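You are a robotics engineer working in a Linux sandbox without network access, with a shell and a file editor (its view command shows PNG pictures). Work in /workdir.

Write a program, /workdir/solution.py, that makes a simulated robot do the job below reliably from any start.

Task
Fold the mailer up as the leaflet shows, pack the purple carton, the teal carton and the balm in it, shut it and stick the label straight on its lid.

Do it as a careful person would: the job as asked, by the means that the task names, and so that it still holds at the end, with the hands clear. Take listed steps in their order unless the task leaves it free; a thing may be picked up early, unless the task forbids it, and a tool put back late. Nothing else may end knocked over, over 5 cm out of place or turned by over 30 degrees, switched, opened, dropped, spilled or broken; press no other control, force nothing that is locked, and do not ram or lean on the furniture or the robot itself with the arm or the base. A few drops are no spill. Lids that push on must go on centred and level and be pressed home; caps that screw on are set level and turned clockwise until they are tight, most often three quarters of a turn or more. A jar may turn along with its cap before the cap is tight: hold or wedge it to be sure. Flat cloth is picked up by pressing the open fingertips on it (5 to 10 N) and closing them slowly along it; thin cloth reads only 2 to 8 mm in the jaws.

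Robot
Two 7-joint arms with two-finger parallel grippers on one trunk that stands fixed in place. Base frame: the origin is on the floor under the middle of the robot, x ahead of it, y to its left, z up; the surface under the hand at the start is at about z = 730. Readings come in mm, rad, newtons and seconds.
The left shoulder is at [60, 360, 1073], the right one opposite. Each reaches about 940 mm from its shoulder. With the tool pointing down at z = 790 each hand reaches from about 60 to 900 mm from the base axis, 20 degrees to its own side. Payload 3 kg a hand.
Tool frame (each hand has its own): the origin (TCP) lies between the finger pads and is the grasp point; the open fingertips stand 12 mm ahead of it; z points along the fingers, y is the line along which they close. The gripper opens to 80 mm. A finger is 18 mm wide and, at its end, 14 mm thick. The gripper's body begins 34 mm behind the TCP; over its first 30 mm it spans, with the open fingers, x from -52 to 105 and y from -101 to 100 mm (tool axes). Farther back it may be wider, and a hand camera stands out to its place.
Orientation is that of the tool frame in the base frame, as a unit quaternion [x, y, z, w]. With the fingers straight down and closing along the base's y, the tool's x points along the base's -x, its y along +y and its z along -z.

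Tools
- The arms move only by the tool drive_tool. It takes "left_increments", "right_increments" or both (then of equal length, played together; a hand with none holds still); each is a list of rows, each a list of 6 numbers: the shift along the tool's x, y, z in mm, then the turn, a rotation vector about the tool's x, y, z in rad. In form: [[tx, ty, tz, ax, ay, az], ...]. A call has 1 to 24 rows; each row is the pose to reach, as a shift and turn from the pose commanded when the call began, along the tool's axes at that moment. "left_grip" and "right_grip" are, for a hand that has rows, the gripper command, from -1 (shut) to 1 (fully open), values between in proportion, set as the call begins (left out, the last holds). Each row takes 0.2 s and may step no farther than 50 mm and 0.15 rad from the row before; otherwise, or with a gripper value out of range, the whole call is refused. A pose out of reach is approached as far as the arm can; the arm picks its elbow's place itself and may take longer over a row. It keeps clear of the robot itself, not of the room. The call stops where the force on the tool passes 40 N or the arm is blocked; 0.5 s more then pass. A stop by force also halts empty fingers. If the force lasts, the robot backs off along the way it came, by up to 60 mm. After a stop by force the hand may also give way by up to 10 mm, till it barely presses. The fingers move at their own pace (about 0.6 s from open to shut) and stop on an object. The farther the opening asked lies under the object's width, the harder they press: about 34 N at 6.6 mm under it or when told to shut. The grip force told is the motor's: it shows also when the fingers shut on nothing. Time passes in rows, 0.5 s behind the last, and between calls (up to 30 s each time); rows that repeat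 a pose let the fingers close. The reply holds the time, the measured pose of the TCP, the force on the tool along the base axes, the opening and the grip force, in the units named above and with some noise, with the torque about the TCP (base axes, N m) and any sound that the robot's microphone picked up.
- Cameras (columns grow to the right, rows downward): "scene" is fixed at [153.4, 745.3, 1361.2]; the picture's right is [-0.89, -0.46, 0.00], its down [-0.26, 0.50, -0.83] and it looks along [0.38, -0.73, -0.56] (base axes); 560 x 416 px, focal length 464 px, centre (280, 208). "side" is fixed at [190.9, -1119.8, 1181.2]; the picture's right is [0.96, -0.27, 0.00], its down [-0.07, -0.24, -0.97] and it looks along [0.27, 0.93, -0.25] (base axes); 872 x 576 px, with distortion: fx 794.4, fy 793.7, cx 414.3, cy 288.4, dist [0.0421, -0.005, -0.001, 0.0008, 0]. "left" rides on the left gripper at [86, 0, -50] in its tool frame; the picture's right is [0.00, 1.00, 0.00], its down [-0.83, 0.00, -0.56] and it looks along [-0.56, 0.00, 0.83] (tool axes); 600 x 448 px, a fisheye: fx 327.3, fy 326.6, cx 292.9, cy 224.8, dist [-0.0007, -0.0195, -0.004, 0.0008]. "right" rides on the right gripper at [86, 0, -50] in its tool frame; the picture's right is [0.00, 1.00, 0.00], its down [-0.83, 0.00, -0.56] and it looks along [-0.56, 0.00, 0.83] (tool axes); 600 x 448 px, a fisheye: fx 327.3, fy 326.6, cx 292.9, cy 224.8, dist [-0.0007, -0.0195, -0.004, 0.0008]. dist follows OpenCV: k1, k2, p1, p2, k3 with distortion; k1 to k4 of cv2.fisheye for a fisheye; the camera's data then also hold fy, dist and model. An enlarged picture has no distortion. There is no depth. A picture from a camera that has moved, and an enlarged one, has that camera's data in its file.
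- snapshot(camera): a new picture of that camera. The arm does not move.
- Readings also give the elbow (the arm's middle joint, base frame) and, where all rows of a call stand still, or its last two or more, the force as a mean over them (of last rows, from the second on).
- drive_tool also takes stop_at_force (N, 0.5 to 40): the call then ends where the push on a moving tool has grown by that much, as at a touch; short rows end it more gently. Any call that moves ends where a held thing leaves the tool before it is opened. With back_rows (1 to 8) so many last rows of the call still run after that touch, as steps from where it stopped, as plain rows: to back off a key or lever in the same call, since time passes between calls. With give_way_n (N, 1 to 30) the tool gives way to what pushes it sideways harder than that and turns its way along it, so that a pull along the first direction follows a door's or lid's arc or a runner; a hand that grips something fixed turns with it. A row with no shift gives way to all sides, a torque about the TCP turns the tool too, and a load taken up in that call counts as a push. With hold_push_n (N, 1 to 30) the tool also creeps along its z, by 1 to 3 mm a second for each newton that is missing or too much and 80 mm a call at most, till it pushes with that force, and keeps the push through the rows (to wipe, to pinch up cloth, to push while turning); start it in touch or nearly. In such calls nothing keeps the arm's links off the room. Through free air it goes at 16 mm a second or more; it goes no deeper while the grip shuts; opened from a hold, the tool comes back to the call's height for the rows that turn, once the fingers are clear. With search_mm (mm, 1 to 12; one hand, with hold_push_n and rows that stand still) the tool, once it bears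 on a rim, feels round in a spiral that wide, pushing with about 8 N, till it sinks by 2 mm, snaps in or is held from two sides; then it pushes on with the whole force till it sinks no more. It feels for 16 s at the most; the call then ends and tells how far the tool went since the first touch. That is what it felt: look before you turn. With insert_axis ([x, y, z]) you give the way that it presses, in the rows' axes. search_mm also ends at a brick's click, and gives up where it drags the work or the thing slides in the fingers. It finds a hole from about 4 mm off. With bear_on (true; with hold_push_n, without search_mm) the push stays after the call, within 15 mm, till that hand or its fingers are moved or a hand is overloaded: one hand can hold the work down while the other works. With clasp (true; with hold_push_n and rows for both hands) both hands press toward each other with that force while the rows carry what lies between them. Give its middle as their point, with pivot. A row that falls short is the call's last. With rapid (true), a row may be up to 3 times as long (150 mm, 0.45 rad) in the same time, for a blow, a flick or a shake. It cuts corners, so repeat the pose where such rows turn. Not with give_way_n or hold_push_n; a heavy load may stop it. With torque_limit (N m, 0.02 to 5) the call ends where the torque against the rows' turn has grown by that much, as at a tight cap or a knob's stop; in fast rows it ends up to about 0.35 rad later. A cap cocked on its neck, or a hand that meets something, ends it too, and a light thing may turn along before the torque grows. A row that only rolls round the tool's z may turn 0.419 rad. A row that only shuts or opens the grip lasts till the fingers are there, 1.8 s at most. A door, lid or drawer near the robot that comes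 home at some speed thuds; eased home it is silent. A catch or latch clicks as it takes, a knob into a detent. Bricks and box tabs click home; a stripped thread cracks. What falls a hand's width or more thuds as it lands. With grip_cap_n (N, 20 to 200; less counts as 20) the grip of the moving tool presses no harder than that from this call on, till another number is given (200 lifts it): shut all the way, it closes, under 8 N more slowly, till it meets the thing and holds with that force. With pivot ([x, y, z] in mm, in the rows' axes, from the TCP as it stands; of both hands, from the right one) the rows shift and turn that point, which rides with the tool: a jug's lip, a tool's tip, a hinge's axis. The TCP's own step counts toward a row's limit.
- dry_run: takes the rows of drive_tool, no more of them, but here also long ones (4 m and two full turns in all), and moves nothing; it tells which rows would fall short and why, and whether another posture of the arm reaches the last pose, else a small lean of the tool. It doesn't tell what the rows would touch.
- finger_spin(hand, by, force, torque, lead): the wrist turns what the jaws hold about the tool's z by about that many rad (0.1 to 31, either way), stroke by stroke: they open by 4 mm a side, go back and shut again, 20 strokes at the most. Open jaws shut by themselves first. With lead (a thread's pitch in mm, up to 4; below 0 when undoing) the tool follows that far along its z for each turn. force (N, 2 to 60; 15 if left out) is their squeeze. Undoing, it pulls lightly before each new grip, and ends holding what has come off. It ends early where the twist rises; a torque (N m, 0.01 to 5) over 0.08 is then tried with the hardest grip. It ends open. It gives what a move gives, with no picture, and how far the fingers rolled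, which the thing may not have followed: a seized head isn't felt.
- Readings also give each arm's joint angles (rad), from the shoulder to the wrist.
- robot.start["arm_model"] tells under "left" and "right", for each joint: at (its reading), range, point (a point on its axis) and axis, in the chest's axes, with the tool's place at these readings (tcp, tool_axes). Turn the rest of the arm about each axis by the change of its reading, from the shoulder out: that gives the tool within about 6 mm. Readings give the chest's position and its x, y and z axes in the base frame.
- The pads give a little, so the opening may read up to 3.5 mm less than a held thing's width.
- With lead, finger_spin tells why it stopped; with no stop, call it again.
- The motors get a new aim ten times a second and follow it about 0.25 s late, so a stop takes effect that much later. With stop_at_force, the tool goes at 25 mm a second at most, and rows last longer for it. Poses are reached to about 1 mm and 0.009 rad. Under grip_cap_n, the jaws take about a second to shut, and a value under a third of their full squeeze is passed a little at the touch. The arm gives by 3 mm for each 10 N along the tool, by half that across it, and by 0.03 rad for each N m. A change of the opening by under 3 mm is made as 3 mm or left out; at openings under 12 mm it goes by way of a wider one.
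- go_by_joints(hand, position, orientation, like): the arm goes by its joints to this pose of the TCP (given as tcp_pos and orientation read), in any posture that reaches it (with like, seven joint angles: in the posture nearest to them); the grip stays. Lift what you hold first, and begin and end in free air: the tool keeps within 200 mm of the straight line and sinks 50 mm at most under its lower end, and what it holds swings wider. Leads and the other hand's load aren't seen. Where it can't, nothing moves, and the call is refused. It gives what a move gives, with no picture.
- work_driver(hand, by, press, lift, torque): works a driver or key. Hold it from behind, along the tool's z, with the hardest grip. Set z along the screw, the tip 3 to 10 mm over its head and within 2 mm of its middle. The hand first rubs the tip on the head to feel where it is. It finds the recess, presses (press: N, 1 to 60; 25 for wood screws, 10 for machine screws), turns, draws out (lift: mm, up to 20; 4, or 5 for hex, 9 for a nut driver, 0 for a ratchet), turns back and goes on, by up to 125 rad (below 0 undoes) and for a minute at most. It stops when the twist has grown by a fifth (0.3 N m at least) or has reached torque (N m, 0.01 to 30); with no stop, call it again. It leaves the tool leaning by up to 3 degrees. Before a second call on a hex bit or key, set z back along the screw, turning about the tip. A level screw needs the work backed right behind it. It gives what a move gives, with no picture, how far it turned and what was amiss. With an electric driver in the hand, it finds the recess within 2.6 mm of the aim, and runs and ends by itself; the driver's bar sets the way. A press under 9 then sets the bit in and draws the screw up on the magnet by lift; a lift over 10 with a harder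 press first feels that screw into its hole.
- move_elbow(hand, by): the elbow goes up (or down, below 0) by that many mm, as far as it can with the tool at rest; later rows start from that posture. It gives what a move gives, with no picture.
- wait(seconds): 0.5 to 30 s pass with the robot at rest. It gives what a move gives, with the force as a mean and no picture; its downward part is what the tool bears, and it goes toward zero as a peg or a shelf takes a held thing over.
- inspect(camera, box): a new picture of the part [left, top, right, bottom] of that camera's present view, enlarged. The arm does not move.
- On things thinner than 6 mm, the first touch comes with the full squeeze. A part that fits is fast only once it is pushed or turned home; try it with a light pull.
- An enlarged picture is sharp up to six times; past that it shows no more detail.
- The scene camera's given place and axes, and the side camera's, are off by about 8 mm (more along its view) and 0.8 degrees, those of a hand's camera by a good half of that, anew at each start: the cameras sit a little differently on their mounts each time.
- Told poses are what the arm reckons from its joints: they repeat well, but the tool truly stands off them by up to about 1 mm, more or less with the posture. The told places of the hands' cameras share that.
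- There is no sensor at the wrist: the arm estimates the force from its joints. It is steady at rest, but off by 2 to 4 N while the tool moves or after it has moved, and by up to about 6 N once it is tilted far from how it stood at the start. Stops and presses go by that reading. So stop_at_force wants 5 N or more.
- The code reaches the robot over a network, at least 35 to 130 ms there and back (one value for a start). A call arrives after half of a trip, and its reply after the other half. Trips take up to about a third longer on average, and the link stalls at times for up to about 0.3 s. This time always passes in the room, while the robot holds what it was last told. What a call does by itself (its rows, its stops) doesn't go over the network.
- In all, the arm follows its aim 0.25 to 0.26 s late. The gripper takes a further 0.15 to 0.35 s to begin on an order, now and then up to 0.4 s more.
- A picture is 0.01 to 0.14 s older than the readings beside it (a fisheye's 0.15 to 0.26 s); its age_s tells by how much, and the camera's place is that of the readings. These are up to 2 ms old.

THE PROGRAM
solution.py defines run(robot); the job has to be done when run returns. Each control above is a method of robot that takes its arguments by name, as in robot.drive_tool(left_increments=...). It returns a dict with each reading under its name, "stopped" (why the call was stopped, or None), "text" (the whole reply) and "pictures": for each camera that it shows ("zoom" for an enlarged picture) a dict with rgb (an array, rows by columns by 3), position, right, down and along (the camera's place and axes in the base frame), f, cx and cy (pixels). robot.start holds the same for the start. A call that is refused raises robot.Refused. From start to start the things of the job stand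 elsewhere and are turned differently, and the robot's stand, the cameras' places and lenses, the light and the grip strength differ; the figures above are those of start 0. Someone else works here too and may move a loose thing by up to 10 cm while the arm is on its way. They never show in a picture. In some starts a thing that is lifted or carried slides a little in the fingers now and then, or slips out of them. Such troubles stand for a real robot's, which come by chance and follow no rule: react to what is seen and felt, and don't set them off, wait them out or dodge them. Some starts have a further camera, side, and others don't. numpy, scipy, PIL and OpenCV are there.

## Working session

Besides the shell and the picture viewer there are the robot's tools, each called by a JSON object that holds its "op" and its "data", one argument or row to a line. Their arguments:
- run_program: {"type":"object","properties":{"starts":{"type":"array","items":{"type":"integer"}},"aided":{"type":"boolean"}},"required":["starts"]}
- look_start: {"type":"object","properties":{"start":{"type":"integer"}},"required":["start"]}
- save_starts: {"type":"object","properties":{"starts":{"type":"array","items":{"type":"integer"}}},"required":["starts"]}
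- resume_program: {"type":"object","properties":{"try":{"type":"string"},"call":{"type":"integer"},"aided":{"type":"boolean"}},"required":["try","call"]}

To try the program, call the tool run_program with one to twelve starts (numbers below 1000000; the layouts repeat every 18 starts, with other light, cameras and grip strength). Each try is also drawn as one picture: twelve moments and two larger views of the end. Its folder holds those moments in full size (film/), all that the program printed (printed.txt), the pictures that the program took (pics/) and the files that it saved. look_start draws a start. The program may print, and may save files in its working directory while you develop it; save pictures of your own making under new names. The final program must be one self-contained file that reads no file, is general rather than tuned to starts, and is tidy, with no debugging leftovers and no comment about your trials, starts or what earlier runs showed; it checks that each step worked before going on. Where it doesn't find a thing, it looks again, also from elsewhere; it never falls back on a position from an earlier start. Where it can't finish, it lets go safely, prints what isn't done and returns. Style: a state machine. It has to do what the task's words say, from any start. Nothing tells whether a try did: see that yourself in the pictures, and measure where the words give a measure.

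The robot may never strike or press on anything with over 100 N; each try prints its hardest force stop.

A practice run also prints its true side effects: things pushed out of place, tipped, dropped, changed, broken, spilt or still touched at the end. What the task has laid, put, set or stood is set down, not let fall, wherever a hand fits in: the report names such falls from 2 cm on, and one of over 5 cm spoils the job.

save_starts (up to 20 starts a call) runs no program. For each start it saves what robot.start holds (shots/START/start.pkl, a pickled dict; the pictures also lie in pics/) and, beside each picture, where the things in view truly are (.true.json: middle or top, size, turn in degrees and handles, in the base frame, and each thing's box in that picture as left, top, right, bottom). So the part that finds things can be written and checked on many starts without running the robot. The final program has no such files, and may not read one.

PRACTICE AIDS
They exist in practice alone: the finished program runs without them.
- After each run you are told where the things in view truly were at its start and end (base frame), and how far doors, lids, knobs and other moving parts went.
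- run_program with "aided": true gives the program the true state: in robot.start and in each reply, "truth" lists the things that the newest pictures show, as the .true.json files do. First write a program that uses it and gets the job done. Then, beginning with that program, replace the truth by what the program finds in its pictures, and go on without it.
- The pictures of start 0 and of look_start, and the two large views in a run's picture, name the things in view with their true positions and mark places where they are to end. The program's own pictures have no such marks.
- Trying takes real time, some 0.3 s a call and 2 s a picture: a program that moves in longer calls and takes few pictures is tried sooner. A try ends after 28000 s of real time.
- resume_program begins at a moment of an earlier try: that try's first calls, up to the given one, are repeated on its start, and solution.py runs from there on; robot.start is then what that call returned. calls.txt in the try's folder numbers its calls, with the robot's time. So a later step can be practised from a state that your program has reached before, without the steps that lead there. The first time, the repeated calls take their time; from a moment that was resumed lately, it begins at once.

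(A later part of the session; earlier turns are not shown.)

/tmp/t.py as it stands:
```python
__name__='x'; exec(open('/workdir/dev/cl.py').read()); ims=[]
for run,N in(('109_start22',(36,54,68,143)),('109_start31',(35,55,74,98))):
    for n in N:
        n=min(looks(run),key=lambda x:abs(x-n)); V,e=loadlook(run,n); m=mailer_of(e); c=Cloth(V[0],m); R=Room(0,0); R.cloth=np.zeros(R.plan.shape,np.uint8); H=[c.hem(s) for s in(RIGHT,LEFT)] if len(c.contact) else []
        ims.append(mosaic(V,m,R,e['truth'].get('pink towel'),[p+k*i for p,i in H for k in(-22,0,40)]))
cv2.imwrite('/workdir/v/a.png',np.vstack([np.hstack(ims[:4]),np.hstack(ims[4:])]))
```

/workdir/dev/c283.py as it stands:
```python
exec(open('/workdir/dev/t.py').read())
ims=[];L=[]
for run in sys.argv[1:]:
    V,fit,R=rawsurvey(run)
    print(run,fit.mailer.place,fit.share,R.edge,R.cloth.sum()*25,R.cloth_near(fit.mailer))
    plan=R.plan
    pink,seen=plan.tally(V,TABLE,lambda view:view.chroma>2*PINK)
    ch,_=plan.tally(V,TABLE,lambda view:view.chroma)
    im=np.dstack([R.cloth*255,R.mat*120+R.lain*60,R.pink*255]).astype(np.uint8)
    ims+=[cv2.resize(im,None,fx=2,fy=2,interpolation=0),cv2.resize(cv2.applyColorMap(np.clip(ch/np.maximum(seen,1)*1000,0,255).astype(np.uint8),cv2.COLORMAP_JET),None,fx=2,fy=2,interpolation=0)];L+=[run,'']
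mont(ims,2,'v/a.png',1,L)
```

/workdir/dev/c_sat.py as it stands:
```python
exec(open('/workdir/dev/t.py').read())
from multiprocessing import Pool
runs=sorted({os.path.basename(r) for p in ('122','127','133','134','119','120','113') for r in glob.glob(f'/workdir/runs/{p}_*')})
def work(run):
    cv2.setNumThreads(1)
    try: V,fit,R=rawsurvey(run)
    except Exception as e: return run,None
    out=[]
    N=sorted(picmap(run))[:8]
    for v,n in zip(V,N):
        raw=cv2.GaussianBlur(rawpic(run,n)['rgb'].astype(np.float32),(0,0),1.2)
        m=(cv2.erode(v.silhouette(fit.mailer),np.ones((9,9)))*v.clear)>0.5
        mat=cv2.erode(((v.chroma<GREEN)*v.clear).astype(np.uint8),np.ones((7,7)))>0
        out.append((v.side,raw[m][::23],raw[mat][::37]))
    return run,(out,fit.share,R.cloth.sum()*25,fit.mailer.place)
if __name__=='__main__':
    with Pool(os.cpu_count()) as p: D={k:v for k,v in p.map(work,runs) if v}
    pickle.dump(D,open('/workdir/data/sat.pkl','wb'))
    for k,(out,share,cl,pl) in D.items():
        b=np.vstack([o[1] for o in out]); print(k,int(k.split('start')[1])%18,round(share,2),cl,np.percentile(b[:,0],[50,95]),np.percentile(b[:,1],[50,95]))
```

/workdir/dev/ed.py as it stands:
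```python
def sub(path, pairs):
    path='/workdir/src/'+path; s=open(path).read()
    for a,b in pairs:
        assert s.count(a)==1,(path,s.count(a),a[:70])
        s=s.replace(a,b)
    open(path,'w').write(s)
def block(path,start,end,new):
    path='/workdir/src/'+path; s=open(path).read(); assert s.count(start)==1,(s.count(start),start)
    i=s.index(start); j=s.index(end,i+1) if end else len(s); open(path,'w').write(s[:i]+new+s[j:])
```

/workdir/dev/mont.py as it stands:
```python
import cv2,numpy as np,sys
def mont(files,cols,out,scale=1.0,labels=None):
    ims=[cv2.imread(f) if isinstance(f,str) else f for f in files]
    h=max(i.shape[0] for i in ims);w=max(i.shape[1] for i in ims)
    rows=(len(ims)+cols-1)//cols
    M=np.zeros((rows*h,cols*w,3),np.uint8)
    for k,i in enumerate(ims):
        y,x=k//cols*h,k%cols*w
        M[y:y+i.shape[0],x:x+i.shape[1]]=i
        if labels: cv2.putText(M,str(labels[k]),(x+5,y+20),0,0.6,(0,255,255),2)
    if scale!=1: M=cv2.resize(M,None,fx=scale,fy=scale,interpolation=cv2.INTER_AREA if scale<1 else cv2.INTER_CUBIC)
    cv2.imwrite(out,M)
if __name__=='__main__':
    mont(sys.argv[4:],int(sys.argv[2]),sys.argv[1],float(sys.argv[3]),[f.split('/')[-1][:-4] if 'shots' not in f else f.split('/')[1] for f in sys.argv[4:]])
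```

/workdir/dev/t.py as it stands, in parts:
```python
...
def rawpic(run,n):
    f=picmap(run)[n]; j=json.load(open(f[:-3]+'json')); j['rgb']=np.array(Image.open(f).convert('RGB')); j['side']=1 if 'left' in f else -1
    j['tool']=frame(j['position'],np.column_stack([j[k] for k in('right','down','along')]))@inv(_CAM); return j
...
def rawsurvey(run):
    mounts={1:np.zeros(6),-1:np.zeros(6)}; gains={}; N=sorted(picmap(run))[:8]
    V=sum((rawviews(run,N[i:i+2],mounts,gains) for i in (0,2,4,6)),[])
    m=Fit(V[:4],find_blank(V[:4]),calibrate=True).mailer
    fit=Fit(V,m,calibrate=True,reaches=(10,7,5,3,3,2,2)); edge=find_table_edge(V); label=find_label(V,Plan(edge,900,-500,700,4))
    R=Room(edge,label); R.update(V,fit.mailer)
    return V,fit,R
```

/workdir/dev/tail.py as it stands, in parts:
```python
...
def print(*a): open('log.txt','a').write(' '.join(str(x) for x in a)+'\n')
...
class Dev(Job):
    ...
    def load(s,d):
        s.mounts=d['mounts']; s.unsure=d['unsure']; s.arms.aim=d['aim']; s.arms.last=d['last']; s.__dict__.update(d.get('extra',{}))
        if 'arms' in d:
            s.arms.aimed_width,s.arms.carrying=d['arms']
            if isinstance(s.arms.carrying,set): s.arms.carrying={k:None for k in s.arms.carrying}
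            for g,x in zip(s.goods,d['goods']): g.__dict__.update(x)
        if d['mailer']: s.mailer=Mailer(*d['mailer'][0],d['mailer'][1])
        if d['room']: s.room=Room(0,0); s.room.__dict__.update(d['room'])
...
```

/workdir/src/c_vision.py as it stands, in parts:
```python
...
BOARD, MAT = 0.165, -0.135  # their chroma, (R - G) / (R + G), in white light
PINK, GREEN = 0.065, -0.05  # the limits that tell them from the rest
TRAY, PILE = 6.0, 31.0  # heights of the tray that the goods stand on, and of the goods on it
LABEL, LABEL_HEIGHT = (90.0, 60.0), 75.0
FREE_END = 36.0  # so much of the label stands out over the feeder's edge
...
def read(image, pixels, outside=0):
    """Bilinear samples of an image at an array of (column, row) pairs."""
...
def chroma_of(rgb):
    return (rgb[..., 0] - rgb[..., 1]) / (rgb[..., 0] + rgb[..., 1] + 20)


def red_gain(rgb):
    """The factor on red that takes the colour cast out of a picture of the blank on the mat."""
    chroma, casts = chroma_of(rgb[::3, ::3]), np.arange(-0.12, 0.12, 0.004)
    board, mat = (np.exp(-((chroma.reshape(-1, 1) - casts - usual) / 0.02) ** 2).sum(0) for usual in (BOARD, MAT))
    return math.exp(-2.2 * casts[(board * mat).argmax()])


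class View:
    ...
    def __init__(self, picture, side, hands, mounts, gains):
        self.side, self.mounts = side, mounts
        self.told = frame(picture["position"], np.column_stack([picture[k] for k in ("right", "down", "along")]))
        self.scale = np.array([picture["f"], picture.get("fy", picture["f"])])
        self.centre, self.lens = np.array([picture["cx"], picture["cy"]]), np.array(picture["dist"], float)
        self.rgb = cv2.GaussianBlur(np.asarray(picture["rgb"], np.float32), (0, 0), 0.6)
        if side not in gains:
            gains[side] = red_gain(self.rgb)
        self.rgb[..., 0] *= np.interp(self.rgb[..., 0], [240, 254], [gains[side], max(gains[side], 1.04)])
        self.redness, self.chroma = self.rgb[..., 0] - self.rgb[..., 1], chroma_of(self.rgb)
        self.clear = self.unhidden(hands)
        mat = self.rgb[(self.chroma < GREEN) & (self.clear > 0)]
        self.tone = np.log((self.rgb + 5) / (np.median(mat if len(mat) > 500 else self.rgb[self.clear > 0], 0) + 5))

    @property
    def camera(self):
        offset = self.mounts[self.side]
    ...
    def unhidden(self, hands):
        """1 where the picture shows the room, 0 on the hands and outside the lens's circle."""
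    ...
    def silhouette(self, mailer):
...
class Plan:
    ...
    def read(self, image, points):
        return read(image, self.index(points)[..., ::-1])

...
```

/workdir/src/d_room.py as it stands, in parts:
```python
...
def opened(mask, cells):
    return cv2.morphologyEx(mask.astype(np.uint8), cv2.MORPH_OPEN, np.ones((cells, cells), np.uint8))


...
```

View /workdir/v/a.png

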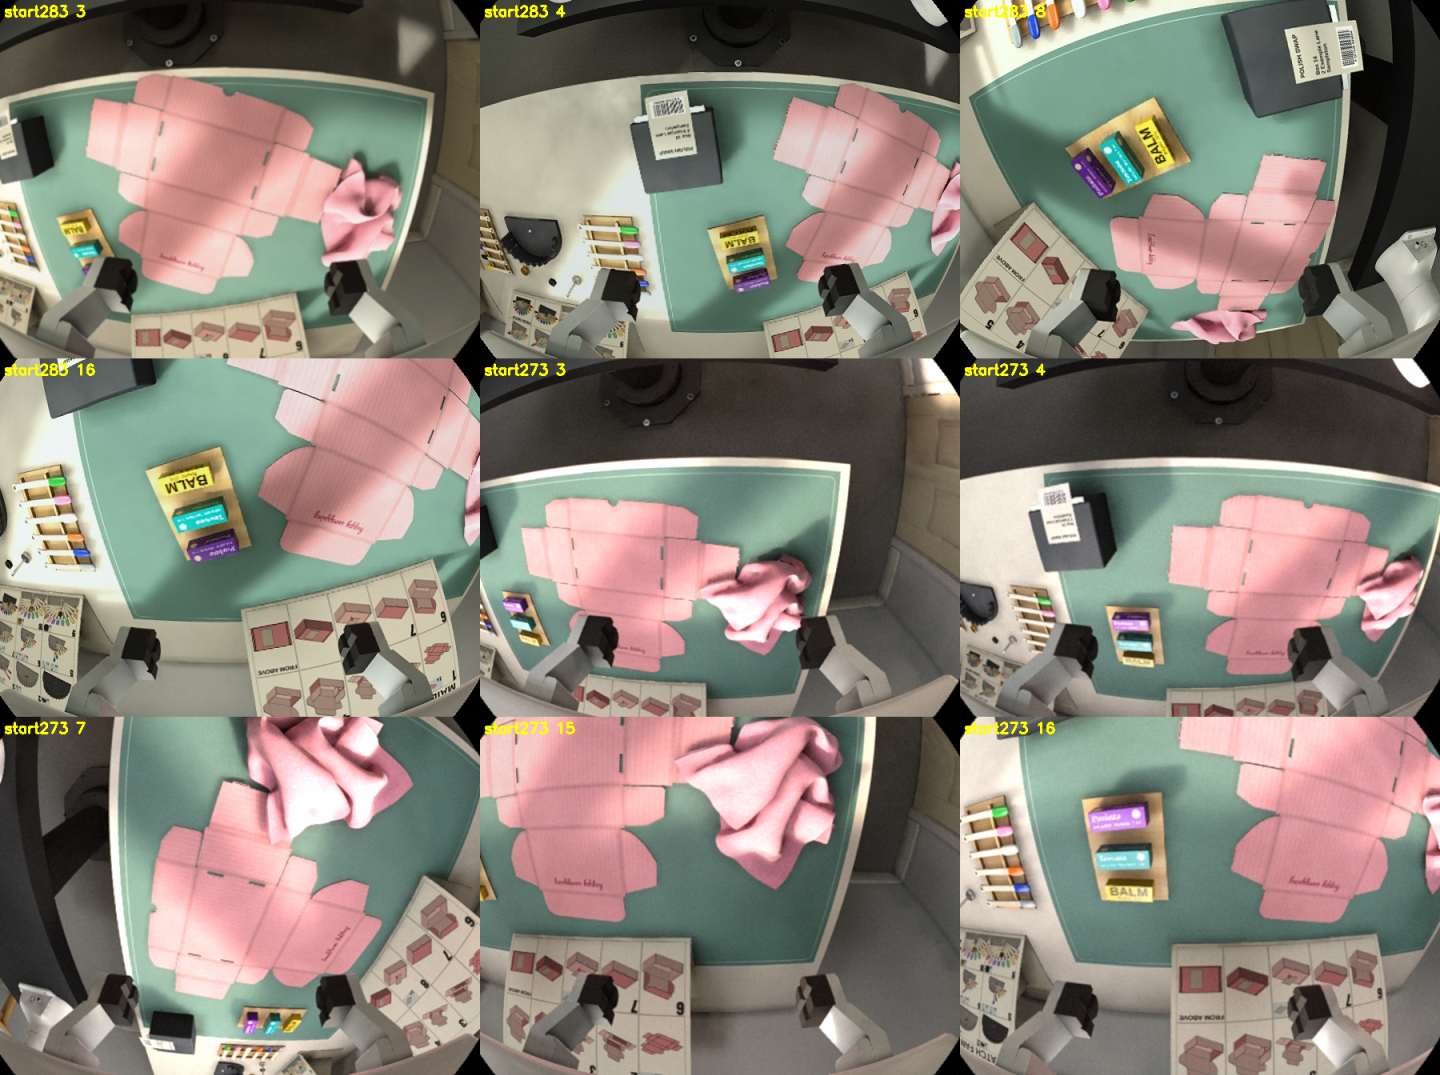

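```bash
cd /workdir && cat > dev/c_sat3.py <<'EOF'
exec(open('/workdir/dev/t.py').read())
D=pickle.load(open('data/sat.pkl','rb'))
ims=[];L=[]
rank=[]
for k,(out,share,cl,pl) in D.items():
    for side in (1,-1):
        b=np.vstack([o[1] for o in out if o[0]==side]); r=b[:,0]/b[:,1]
        rank.append((np.percentile(r,5)/np.percentile(r,85),k,side))
rank.sort()
for q,k,side in rank[:15]:
    im=np.zeros((256,256,3),np.uint8)
    for i,o in enumerate([o for o in D[k][0] if o[0]==side]):
        b=o[1].astype(int); im[255-b[:,0],b[:,1]]=[(0,0,255),(0,255,255),(255,0,255),(0,255,0)][i]; im[255-b[:,2],b[:,1]]=(255,128,0)
    im[255-200,:]=60; im[:,200]=60
    ims.append(im); L.append(f'{k[9:]} {side} {q:.2f}')
mont(ims,5,'v/a.png',1,L)
for run,n,P in (('134_start283',3,{'board':(250,330),'board2':(390,240),'towel':(425,300),'edge':(525,220),'edge2':(200,92),'leaf':(270,440),'table':(35,300)}),('134_start283',4,{'board':(400,160),'table':(190,280),'table2':(100,150),'leaf':(560,400),'label':(240,160)}),('133_start273',15,{'towel':(330,100),'t2':(300,40),'t3':(380,150),'edge':(470,120),'leaf':(150,400),'board':(220,40)})):
    im=cv2.GaussianBlur(rawpic(run,n)['rgb'].astype(np.float32),(0,0),1); print(run,n,round(red_gain(im),2),{k:im[y,x].round().astype(int).tolist() for k,(x,y) in P.items()})
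EOF
python dev/c_sat3.py
```

```text
134_start283 3 0.96 {'board': [247, 202, 195], 'board2': [245, 193, 184], 'towel': [184, 109, 116], 'edge': [244, 242, 225], 'edge2': [204, 173, 152], 'leaf': [217, 201, 171], 'table': [182, 167, 136]}
134_start283 4 1.0 {'board': [223, 192, 192], 'table': [125, 114, 80], 'table2': [179, 177, 157], 'leaf': [107, 105, 95], 'label': [132, 132, 116]}
133_start273 15 0.96 {'towel': [254, 235, 239], 't2': [254, 199, 205], 't3': [111, 59, 66], 'edge': [235, 215, 189], 'leaf': [185, 173, 157], 'board': [250, 172, 171]}
```

View /workdir/v/a.png

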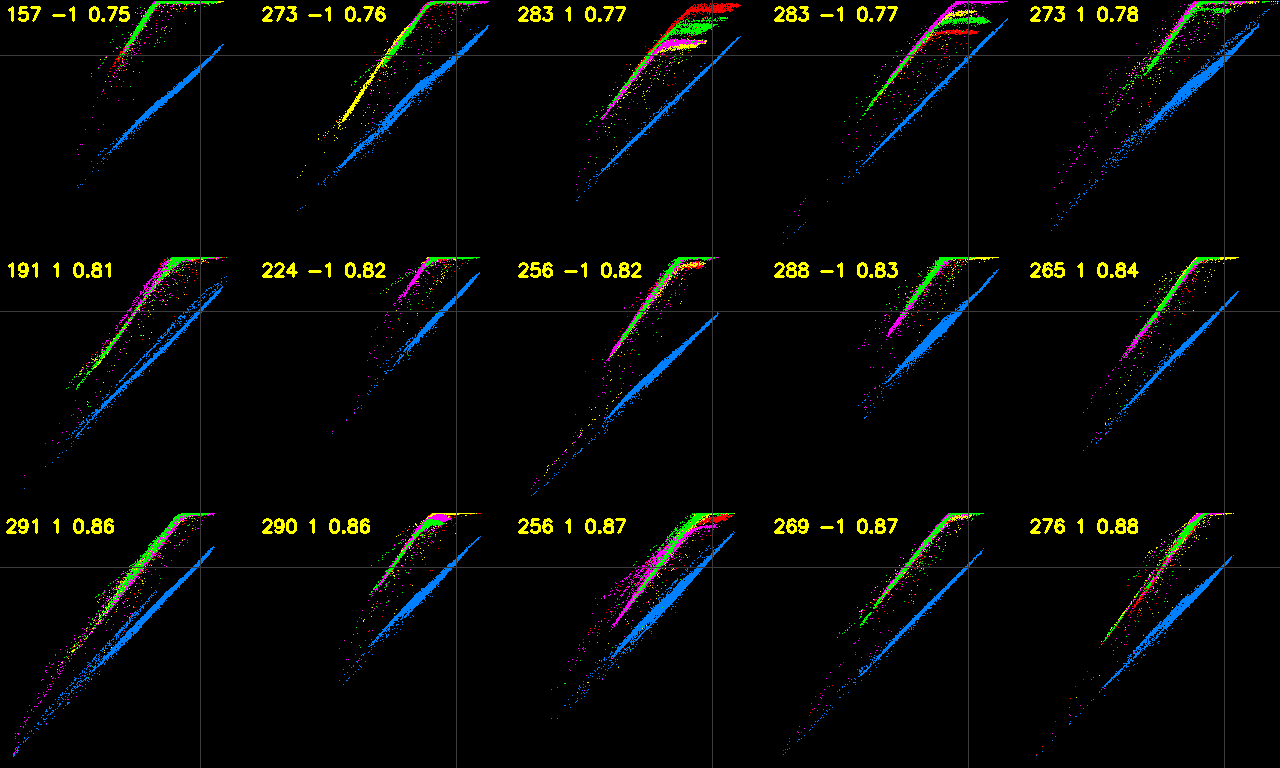

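```bash
cd /workdir && cat > dev/c_sat4.py <<'EOF'
exec(open('/workdir/dev/t.py').read())
from multiprocessing import Pool
runs=list(pickle.load(open('data/sat.pkl','rb')))
def work(run):
    cv2.setNumThreads(1)
    V,fit,R=rawsurvey(run); B=[];O=[]
    for v in V:
        red=v.rgb[...,0]; top=(red>0.93*np.percentile(red[v.clear>0],99.5))&(v.clear>0)
        mag=(v.tone[...,0]+v.tone[...,2])/2-v.tone[...,1]
        sil=v.silhouette(fit.mailer)
        near=cv2.dilate(np.maximum(sil,opened(v.chroma>0.15,5)),np.ones((61,61)))>0
        B.append(mag[top&(cv2.erode(sil,np.ones((7,7)))>0)]); O.append(mag[top&~near])
    B=np.concatenate(B);O=np.concatenate(O)
    return f'{run} board {len(B)} '+(str(np.percentile(B,[1,10,50]).round(3).tolist()) if len(B) else '')+f' other {len(O)} '+(str(np.percentile(O,[50,90,99]).round(3).tolist()) if len(O) else '')
if __name__=='__main__':
    with Pool(2) as p:
        for l in p.map(work,runs): print(l)
EOF
OMP_NUM_THREADS=1 python dev/c_sat4.py | sed 's/_start/ /'
```

```text
113 101 board 51103 [0.369, 0.377, 0.386] other 15687 [0.155, 0.166, 0.181]
113 103 board 44821 [0.347, 0.356, 0.367] other 14398 [0.162, 0.176, 0.188]
113 112 board 109966 [0.344, 0.35, 0.358] other 45119 [0.155, 0.169, 0.171]
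113 119 board 36070 [0.341, 0.352, 0.373] other 21664 [0.159, 0.178, 0.183]
113 121 board 65517 [0.352, 0.358, 0.366] other 27127 [0.148, 0.154, 0.159]
113 130 board 25736 [0.359, 0.37, 0.379] other 41065 [0.151, 0.158, 0.174]
113 139 board 40984 [0.368, 0.374, 0.383] other 11079 [0.163, 0.221, 0.232]
113 157 board 122741 [0.284, 0.304, 0.335] other 59794 [0.2, 0.23, 0.25]
119 163 board 94651 [0.336, 0.342, 0.35] other 24619 [0.146, 0.153, 0.163]
119 164 board 46194 [0.361, 0.373, 0.397] other 14536 [0.159, 0.174, 0.187]
119 166 board 323927 [0.31, 0.328, 0.356] other 41941 [0.175, 0.182, 0.195]
119 169 board 27707 [0.377, 0.39, 0.409] other 17350 [0.187, 0.196, 0.208]
119 173 board 45399 [0.353, 0.361, 0.375] other 28415 [0.174, 0.186, 0.19]
119 175 board 42203 [0.359, 0.368, 0.379] other 12337 [0.15, 0.166, 0.185]
119 176 board 128404 [0.328, 0.335, 0.351] other 37276 [0.166, 0.185, 0.196]
119 179 board 36388 [0.356, 0.363, 0.375] other 22753 [0.161, 0.17, 0.188]
120 165 board 49596 [0.368, 0.375, 0.385] other 26181 [0.154, 0.165, 0.172]
120 167 board 25613 [0.359, 0.377, 0.387] other 17662 [0.167, 0.197, 0.215]
120 168 board 23033 [0.379, 0.385, 0.397] other 14201 [0.176, 0.186, 0.192]
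120 171 board 9647 [0.39, 0.396, 0.404] other 30871 [0.161, 0.181, 0.198]
120 172 board 74993 [0.353, 0.359, 0.368] other 33758 [0.15, 0.161, 0.17]
120 175 board 41836 [0.359, 0.368, 0.38] other 9618 [0.151, 0.169, 0.185]
120 191 board 230505 [0.293, 0.319, 0.364] other 38384 [0.191, 0.222, 0.242]
120 193 board 52085 [0.375, 0.381, 0.391] other 19213 [0.172, 0.183, 0.209]
122 216 board 18191 [0.352, 0.362, 0.382] other 17538 [0.162, 0.176, 0.191]
122 217 board 104159 [0.347, 0.353, 0.366] other 30412 [0.167, 0.176, 0.178]
122 218 board 177115 [0.299, 0.318, 0.338] other 42709 [0.161, 0.171, 0.183]
122 220 board 41125 [0.372, 0.381, 0.395] other 11365 [0.175, 0.188, 0.203]
122 221 board 55726 [0.371, 0.377, 0.386] other 24097 [0.164, 0.169, 0.182]
122 223 board 74425 [0.373, 0.379, 0.385] other 26509 [0.165, 0.17, 0.178]
122 224 board 241262 [0.28, 0.303, 0.358] other 75747 [0.171, 0.172, 0.194]
122 228 board 63366 [0.368, 0.377, 0.389] other 31880 [0.158, 0.167, 0.18]
122 230 board 35039 [0.319, 0.332, 0.353] other 11824 [0.166, 0.186, 0.196]
122 231 board 27417 [0.319, 0.334, 0.369] other 29804 [0.187, 0.227, 0.233]
122 232 board 16599 [0.378, 0.385, 0.399] other 28028 [0.148, 0.167, 0.192]
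122 233 board 46468 [0.355, 0.361, 0.369] other 30025 [0.156, 0.161, 0.178]
127 252 board 78139 [0.319, 0.34, 0.361] other 50124 [0.173, 0.185, 0.191]
127 254 board 40389 [0.351, 0.362, 0.384] other 24463 [0.159, 0.168, 0.179]
127 255 board 30247 [0.343, 0.352, 0.364] other 32194 [0.15, 0.154, 0.158]
127 256 board 131368 [0.284, 0.305, 0.349] other 10392 [0.203, 0.22, 0.227]
127 257 board 57183 [0.352, 0.36, 0.368] other 16679 [0.153, 0.161, 0.17]
127 259 board 73104 [0.361, 0.37, 0.38] other 24178 [0.169, 0.175, 0.185]
127 260 board 28405 [0.369, 0.376, 0.393] other 21764 [0.165, 0.189, 0.192]
127 263 board 150701 [0.343, 0.351, 0.362] other 15323 [0.175, 0.218, 0.223]
127 264 board 102986 [0.365, 0.372, 0.383] other 29832 [0.16, 0.166, 0.175]
127 265 board 143823 [0.299, 0.323, 0.369] other 44887 [0.168, 0.186, 0.193]
127 266 board 64256 [0.348, 0.356, 0.365] other 26641 [0.152, 0.181, 0.191]
127 269 board 94278 [0.305, 0.32, 0.355] other 34778 [0.174, 0.202, 0.21]
133 270 board 94722 [0.344, 0.35, 0.357] other 32354 [0.186, 0.195, 0.201]
133 271 board 31098 [0.37, 0.377, 0.387] other 16224 [0.169, 0.177, 0.189]
133 272 board 97328 [0.346, 0.353, 0.364] other 29689 [0.151, 0.156, 0.162]
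133 273 board 185749 [0.226, 0.253, 0.295] other 20691 [0.172, 0.194, 0.204]
133 274 board 74584 [0.327, 0.34, 0.351] other 14851 [0.151, 0.165, 0.179]
133 275 board 34097 [0.355, 0.363, 0.373] other 14311 [0.155, 0.171, 0.197]
133 276 board 175665 [0.317, 0.342, 0.367] other 38331 [0.189, 0.225, 0.227]
133 277 board 124234 [0.344, 0.35, 0.361] other 46395 [0.169, 0.186, 0.196]
133 278 board 103802 [0.34, 0.348, 0.362] other 38607 [0.148, 0.154, 0.166]
133 279 board 43408 [0.364, 0.371, 0.393] other 23403 [0.156, 0.172, 0.182]
133 280 board 92792 [0.305, 0.326, 0.353] other 49264 [0.167, 0.189, 0.199]
133 281 board 102030 [0.354, 0.364, 0.373] other 58795 [0.158, 0.168, 0.172]
134 282 board 78206 [0.345, 0.351, 0.361] other 27491 [0.146, 0.16, 0.166]
134 283 board 200538 [0.224, 0.241, 0.283] other 30141 [0.156, 0.176, 0.326]
134 284 board 89699 [0.355, 0.362, 0.378] other 17301 [0.152, 0.168, 0.176]
134 285 board 81835 [0.365, 0.371, 0.38] other 31143 [0.158, 0.166, 0.181]
134 286 board 76336 [0.38, 0.388, 0.397] other 12729 [0.179, 0.191, 0.194]
134 287 board 24690 [0.349, 0.357, 0.368] other 36129 [0.153, 0.162, 0.168]
134 288 board 123824 [0.262, 0.296, 0.349] other 54987 [0.165, 0.176, 0.193]
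134 289 board 44418 [0.349, 0.357, 0.371] other 18214 [0.156, 0.17, 0.18]
134 290 board 206191 [0.274, 0.313, 0.335] other 50168 [0.163, 0.173, 0.179]
134 291 board 142479 [0.3, 0.319, 0.343] other 30846 [0.171, 0.187, 0.193]
134 292 board 55624 [0.348, 0.355, 0.367] other 17882 [0.17, 0.188, 0.208]
134 293 board 14315 [0.38, 0.388, 0.397] other 10373 [0.167, 0.174, 0.18]
```

```bash
cd /workdir && cat > /tmp/e1.py <<'EOF'
exec(open('/workdir/dev/ed.py').read())
sub('c_vision.py',[
('''PINK, GREEN = 0.065, -0.05  # the limits that tell them from the rest
''','''PINK, GREEN = 0.065, -0.05  # the limits that tell them from the rest
MAGENTA = 0.21  # against the mat, overexposed pink has this much more red and blue than green, and white has less
'''),
('''        self.rgb[..., 0] *= np.interp(self.rgb[..., 0], [240, 254], [gains[side], max(gains[side], 1.04)])
        self.redness, self.chroma = self.rgb[..., 0] - self.rgb[..., 1], chroma_of(self.rgb)
        self.clear = self.unhidden(hands)
''','''        self.clear = self.unhidden(hands)
        red, green, _ = np.moveaxis(self.rgb, 2, 0)
        glaring = red > np.maximum(0.88 * np.percentile(red[self.clear > 0], 99.5), 1.04 * green)
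        red *= np.interp(red, [240, 254], [gains[side], max(gains[side], 1.04)])
        self.redness, self.chroma = red - green, chroma_of(self.rgb)
'''),
('''self.rgb[self.clear > 0], 0) + 5))
''','''self.rgb[self.clear > 0], 0) + 5))
        self.chroma[glaring & (self.tone @ (0.5, -1, 0.5) > MAGENTA)] = BOARD
''')])
EOF
python /tmp/e1.py && python dev/c283.py 134_start283 133_start273 134_start290
```

```text
Traceback (most recent call last):
  File "/workdir/dev/c283.py", line 4, in <module>
    V,fit,R=rawsurvey(run)
            ~~~~~~~~~^^^^^
  File "<string>", line 71, in rawsurvey
  File "<string>", line 71, in <genexpr>
  File "<string>", line 68, in rawviews
  File "/workdir/src/c_vision.py", line 64, in __init__
    self.clear = self.unhidden(hands)
                 ~~~~~~~~~~~~~^^^^^^^
  File "/workdir/src/c_vision.py", line 87, in unhidden
    rows, columns = np.indices(self.chroma.shape)
                               ^^^^^^^^^^^
AttributeError: 'View' object has no attribute 'chroma'
```

View /workdir/v/a.png

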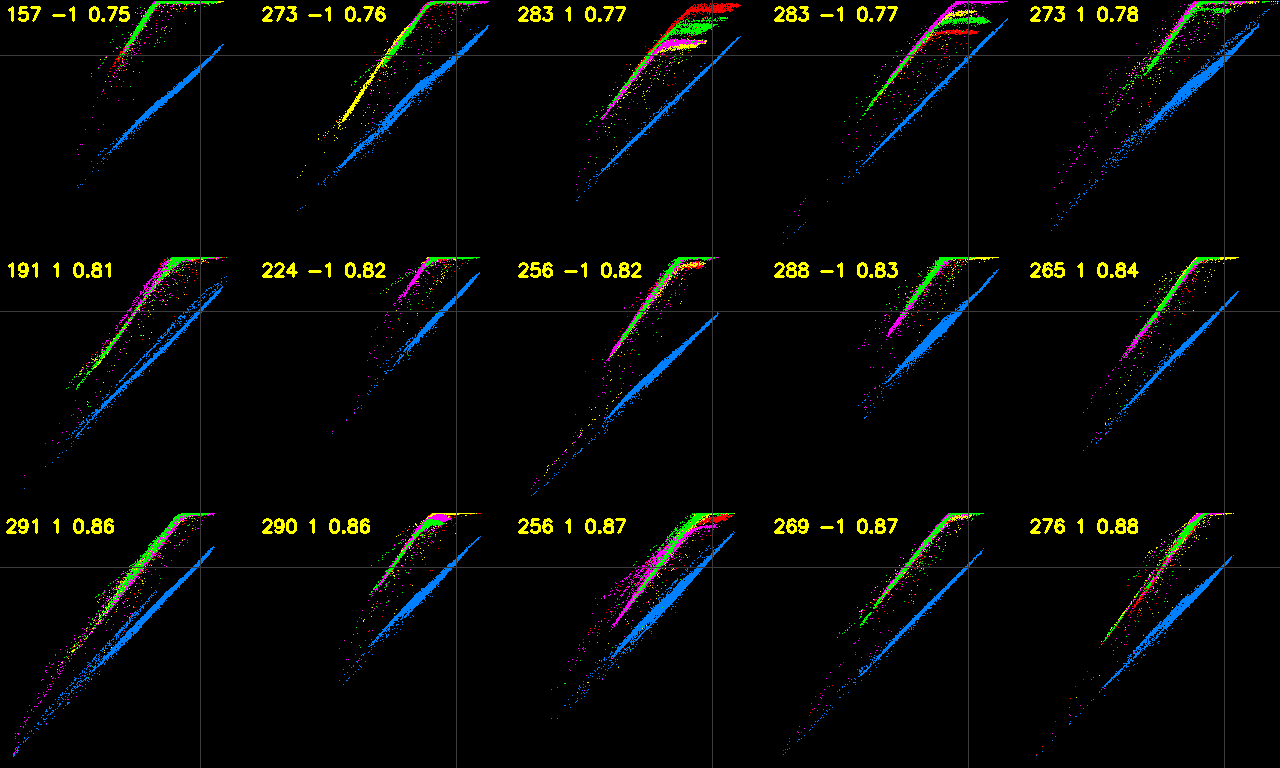

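```bash
cd /workdir && sed -i 's/self\.chroma\.shape/self.rgb.shape[:2]/' src/c_vision.py && awk 'length>120' src/*.py; python dev/c283.py 134_start283 133_start273 134_start290
```

```text
134_start283 [450.5 232.3 -16. ] 0.923501033769814 295.2657020453982 33275 True
133_start273 [538.1  89.4  -5.6] 0.9240766073871409 347.3157283789565 29550 True
134_start290 [454.8 145.1  -5.6] 0.9690920798454604 344.9416457387184 36375 False
```

View /workdir/v/a.png

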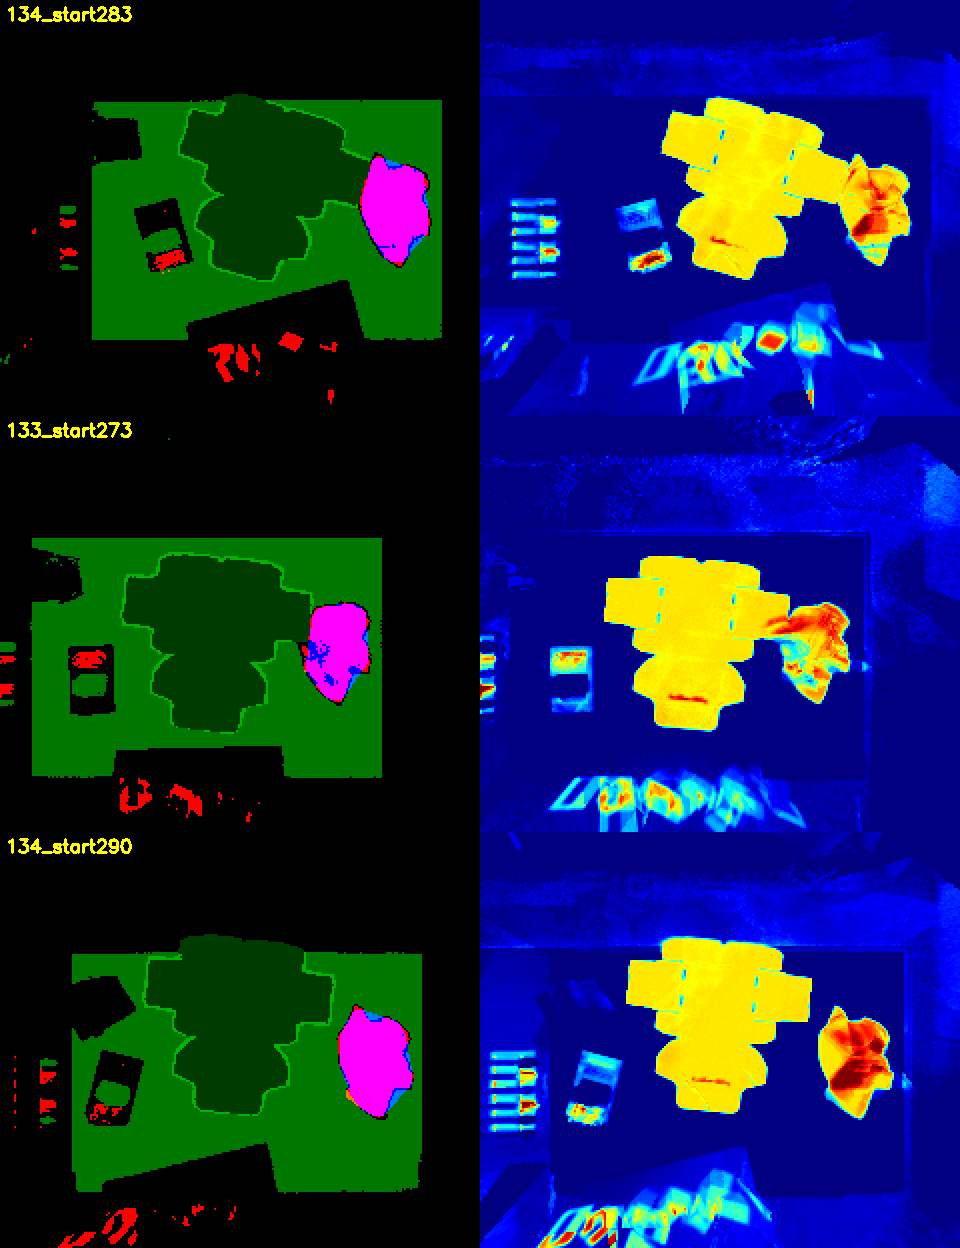

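```bash
cd /workdir && cp data/sat.pkl data/sat_old.pkl && OMP_NUM_THREADS=1 python dev/c_sat.py >/dev/null && python - <<'EOF'
import pickle,numpy as np
A=pickle.load(open('data/sat_old.pkl','rb'));B=pickle.load(open('data/sat.pkl','rb'))
print(len(A),len(B))
for k in A:
    a,b=A[k],B[k]
    if abs(a[1]-b[1])>0.01 or abs(a[2]-b[2])>800 or np.abs(a[3]-b[3]).max()>0.15: print(k,round(a[1],2),round(b[1],2),a[2],b[2],(a[3]-b[3]).round(2))
EOF
grep -n "snapshot" runs/134_start282/calls.txt | awk '{printf "%s:%s ", $1, $2}' | tr ' ' '\n' | awk -F: '$2>200 && NR%2==1{printf "%s:%s ",$2,$3}'; echo; sed -n 290,345p runs/134_start282/calls.txt | tr '\n' ';'
```

```text
72 72
120_start172 0.93 0.93 35300 35325 [0. 0. 0.]
120_start191 0.9 0.9 29625 29750 [ 0.01 -0.02 -0.01]
122_start224 0.99 0.99 35550 35625 [-0.07  0.03 -0.  ]
122_start230 0.9 0.9 33925 34225 [ 0.01 -0.    0.01]
127_start256 0.84 0.86 29450 29500 [-0.01 -0.05 -0.02]
127_start269 0.97 0.97 37675 38350 [ 0.01 -0.04  0.01]
133_start272 0.99 0.99 36000 36050 [-0.01  0.   -0.  ]
133_start273 0.91 0.92 0 29550 [-0.02 -0.06  0.01]
133_start274 0.88 0.88 29175 29375 [-0.01  0.    0.01]
134_start283 0.7 0.92 0 33275 [ 0.42 -0.38 -0.09]
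134_start288 0.98 0.98 36150 36250 [ 0.02 -0.05 -0.  ]
134_start290 0.95 0.97 29900 36375 [-0.01  0.06  0.  ]
202:339.3 214:365.3 220:377.2 225:385.2 239:419.0 243:424.8 273:475.1 277:481.2 296:514.9 300:520.3 309:532.4 313:538.0 331:566.7 335:572.4 353:600.2 357:605.7 375:636.1 379:641.6 395:668.3 399:673.8 
290 504.2 s drive_tool;291 505.4 s drive_tool;292 508.4 s drive_tool;293 511.5 s drive_tool;294 513.7 s go_by_joints;295 514.8 s wait;296 514.9 s snapshot;297 515.0 s snapshot;298 519.1 s drive_tool;299 520.2 s wait;300 520.3 s snapshot;301 520.4 s snapshot;302 522.1 s drive_tool;303 523.7 s drive_tool;304 526.7 s drive_tool;305 527.9 s drive_tool;306 529.1 s drive_tool;307 531.3 s drive_tool;308 532.3 s wait;309 532.4 s snapshot;310 532.5 s snapshot;311 536.9 s drive_tool;312 538.0 s wait;313 538.0 s snapshot;314 538.1 s snapshot;315 540.0 s drive_tool;316 541.2 s drive_tool;317 542.0 s drive_tool;318 546.4 s drive_tool;319 548.8 s drive_tool;320 551.4 s drive_tool;321 552.3 s drive_tool;322 553.6 s drive_tool;323 555.8 s drive_tool;324 556.9 s drive_tool;325 558.1 s drive_tool;326 560.1 s drive_tool;327 563.2 s drive_tool;328 564.6 s go_by_joints;329 565.5 s go_by_joints;330 566.6 s wait;331 566.7 s snapshot;332 566.8 s snapshot;333 571.2 s drive_tool;334 572.2 s wait;335 572.4 s snapshot;336 572.5 s snapshot;337 574.4 s drive_tool;338 575.5 s drive_tool;339 576.3 s drive_tool;340 580.7 s drive_tool;341 583.1 s drive_tool;342 585.9 s drive_tool;343 587.1 s drive_tool;344 588.0 s drive_tool;345 588.8 s drive_tool;<stdin>:6: RuntimeWarning: overflow encountered in scalar subtract
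```

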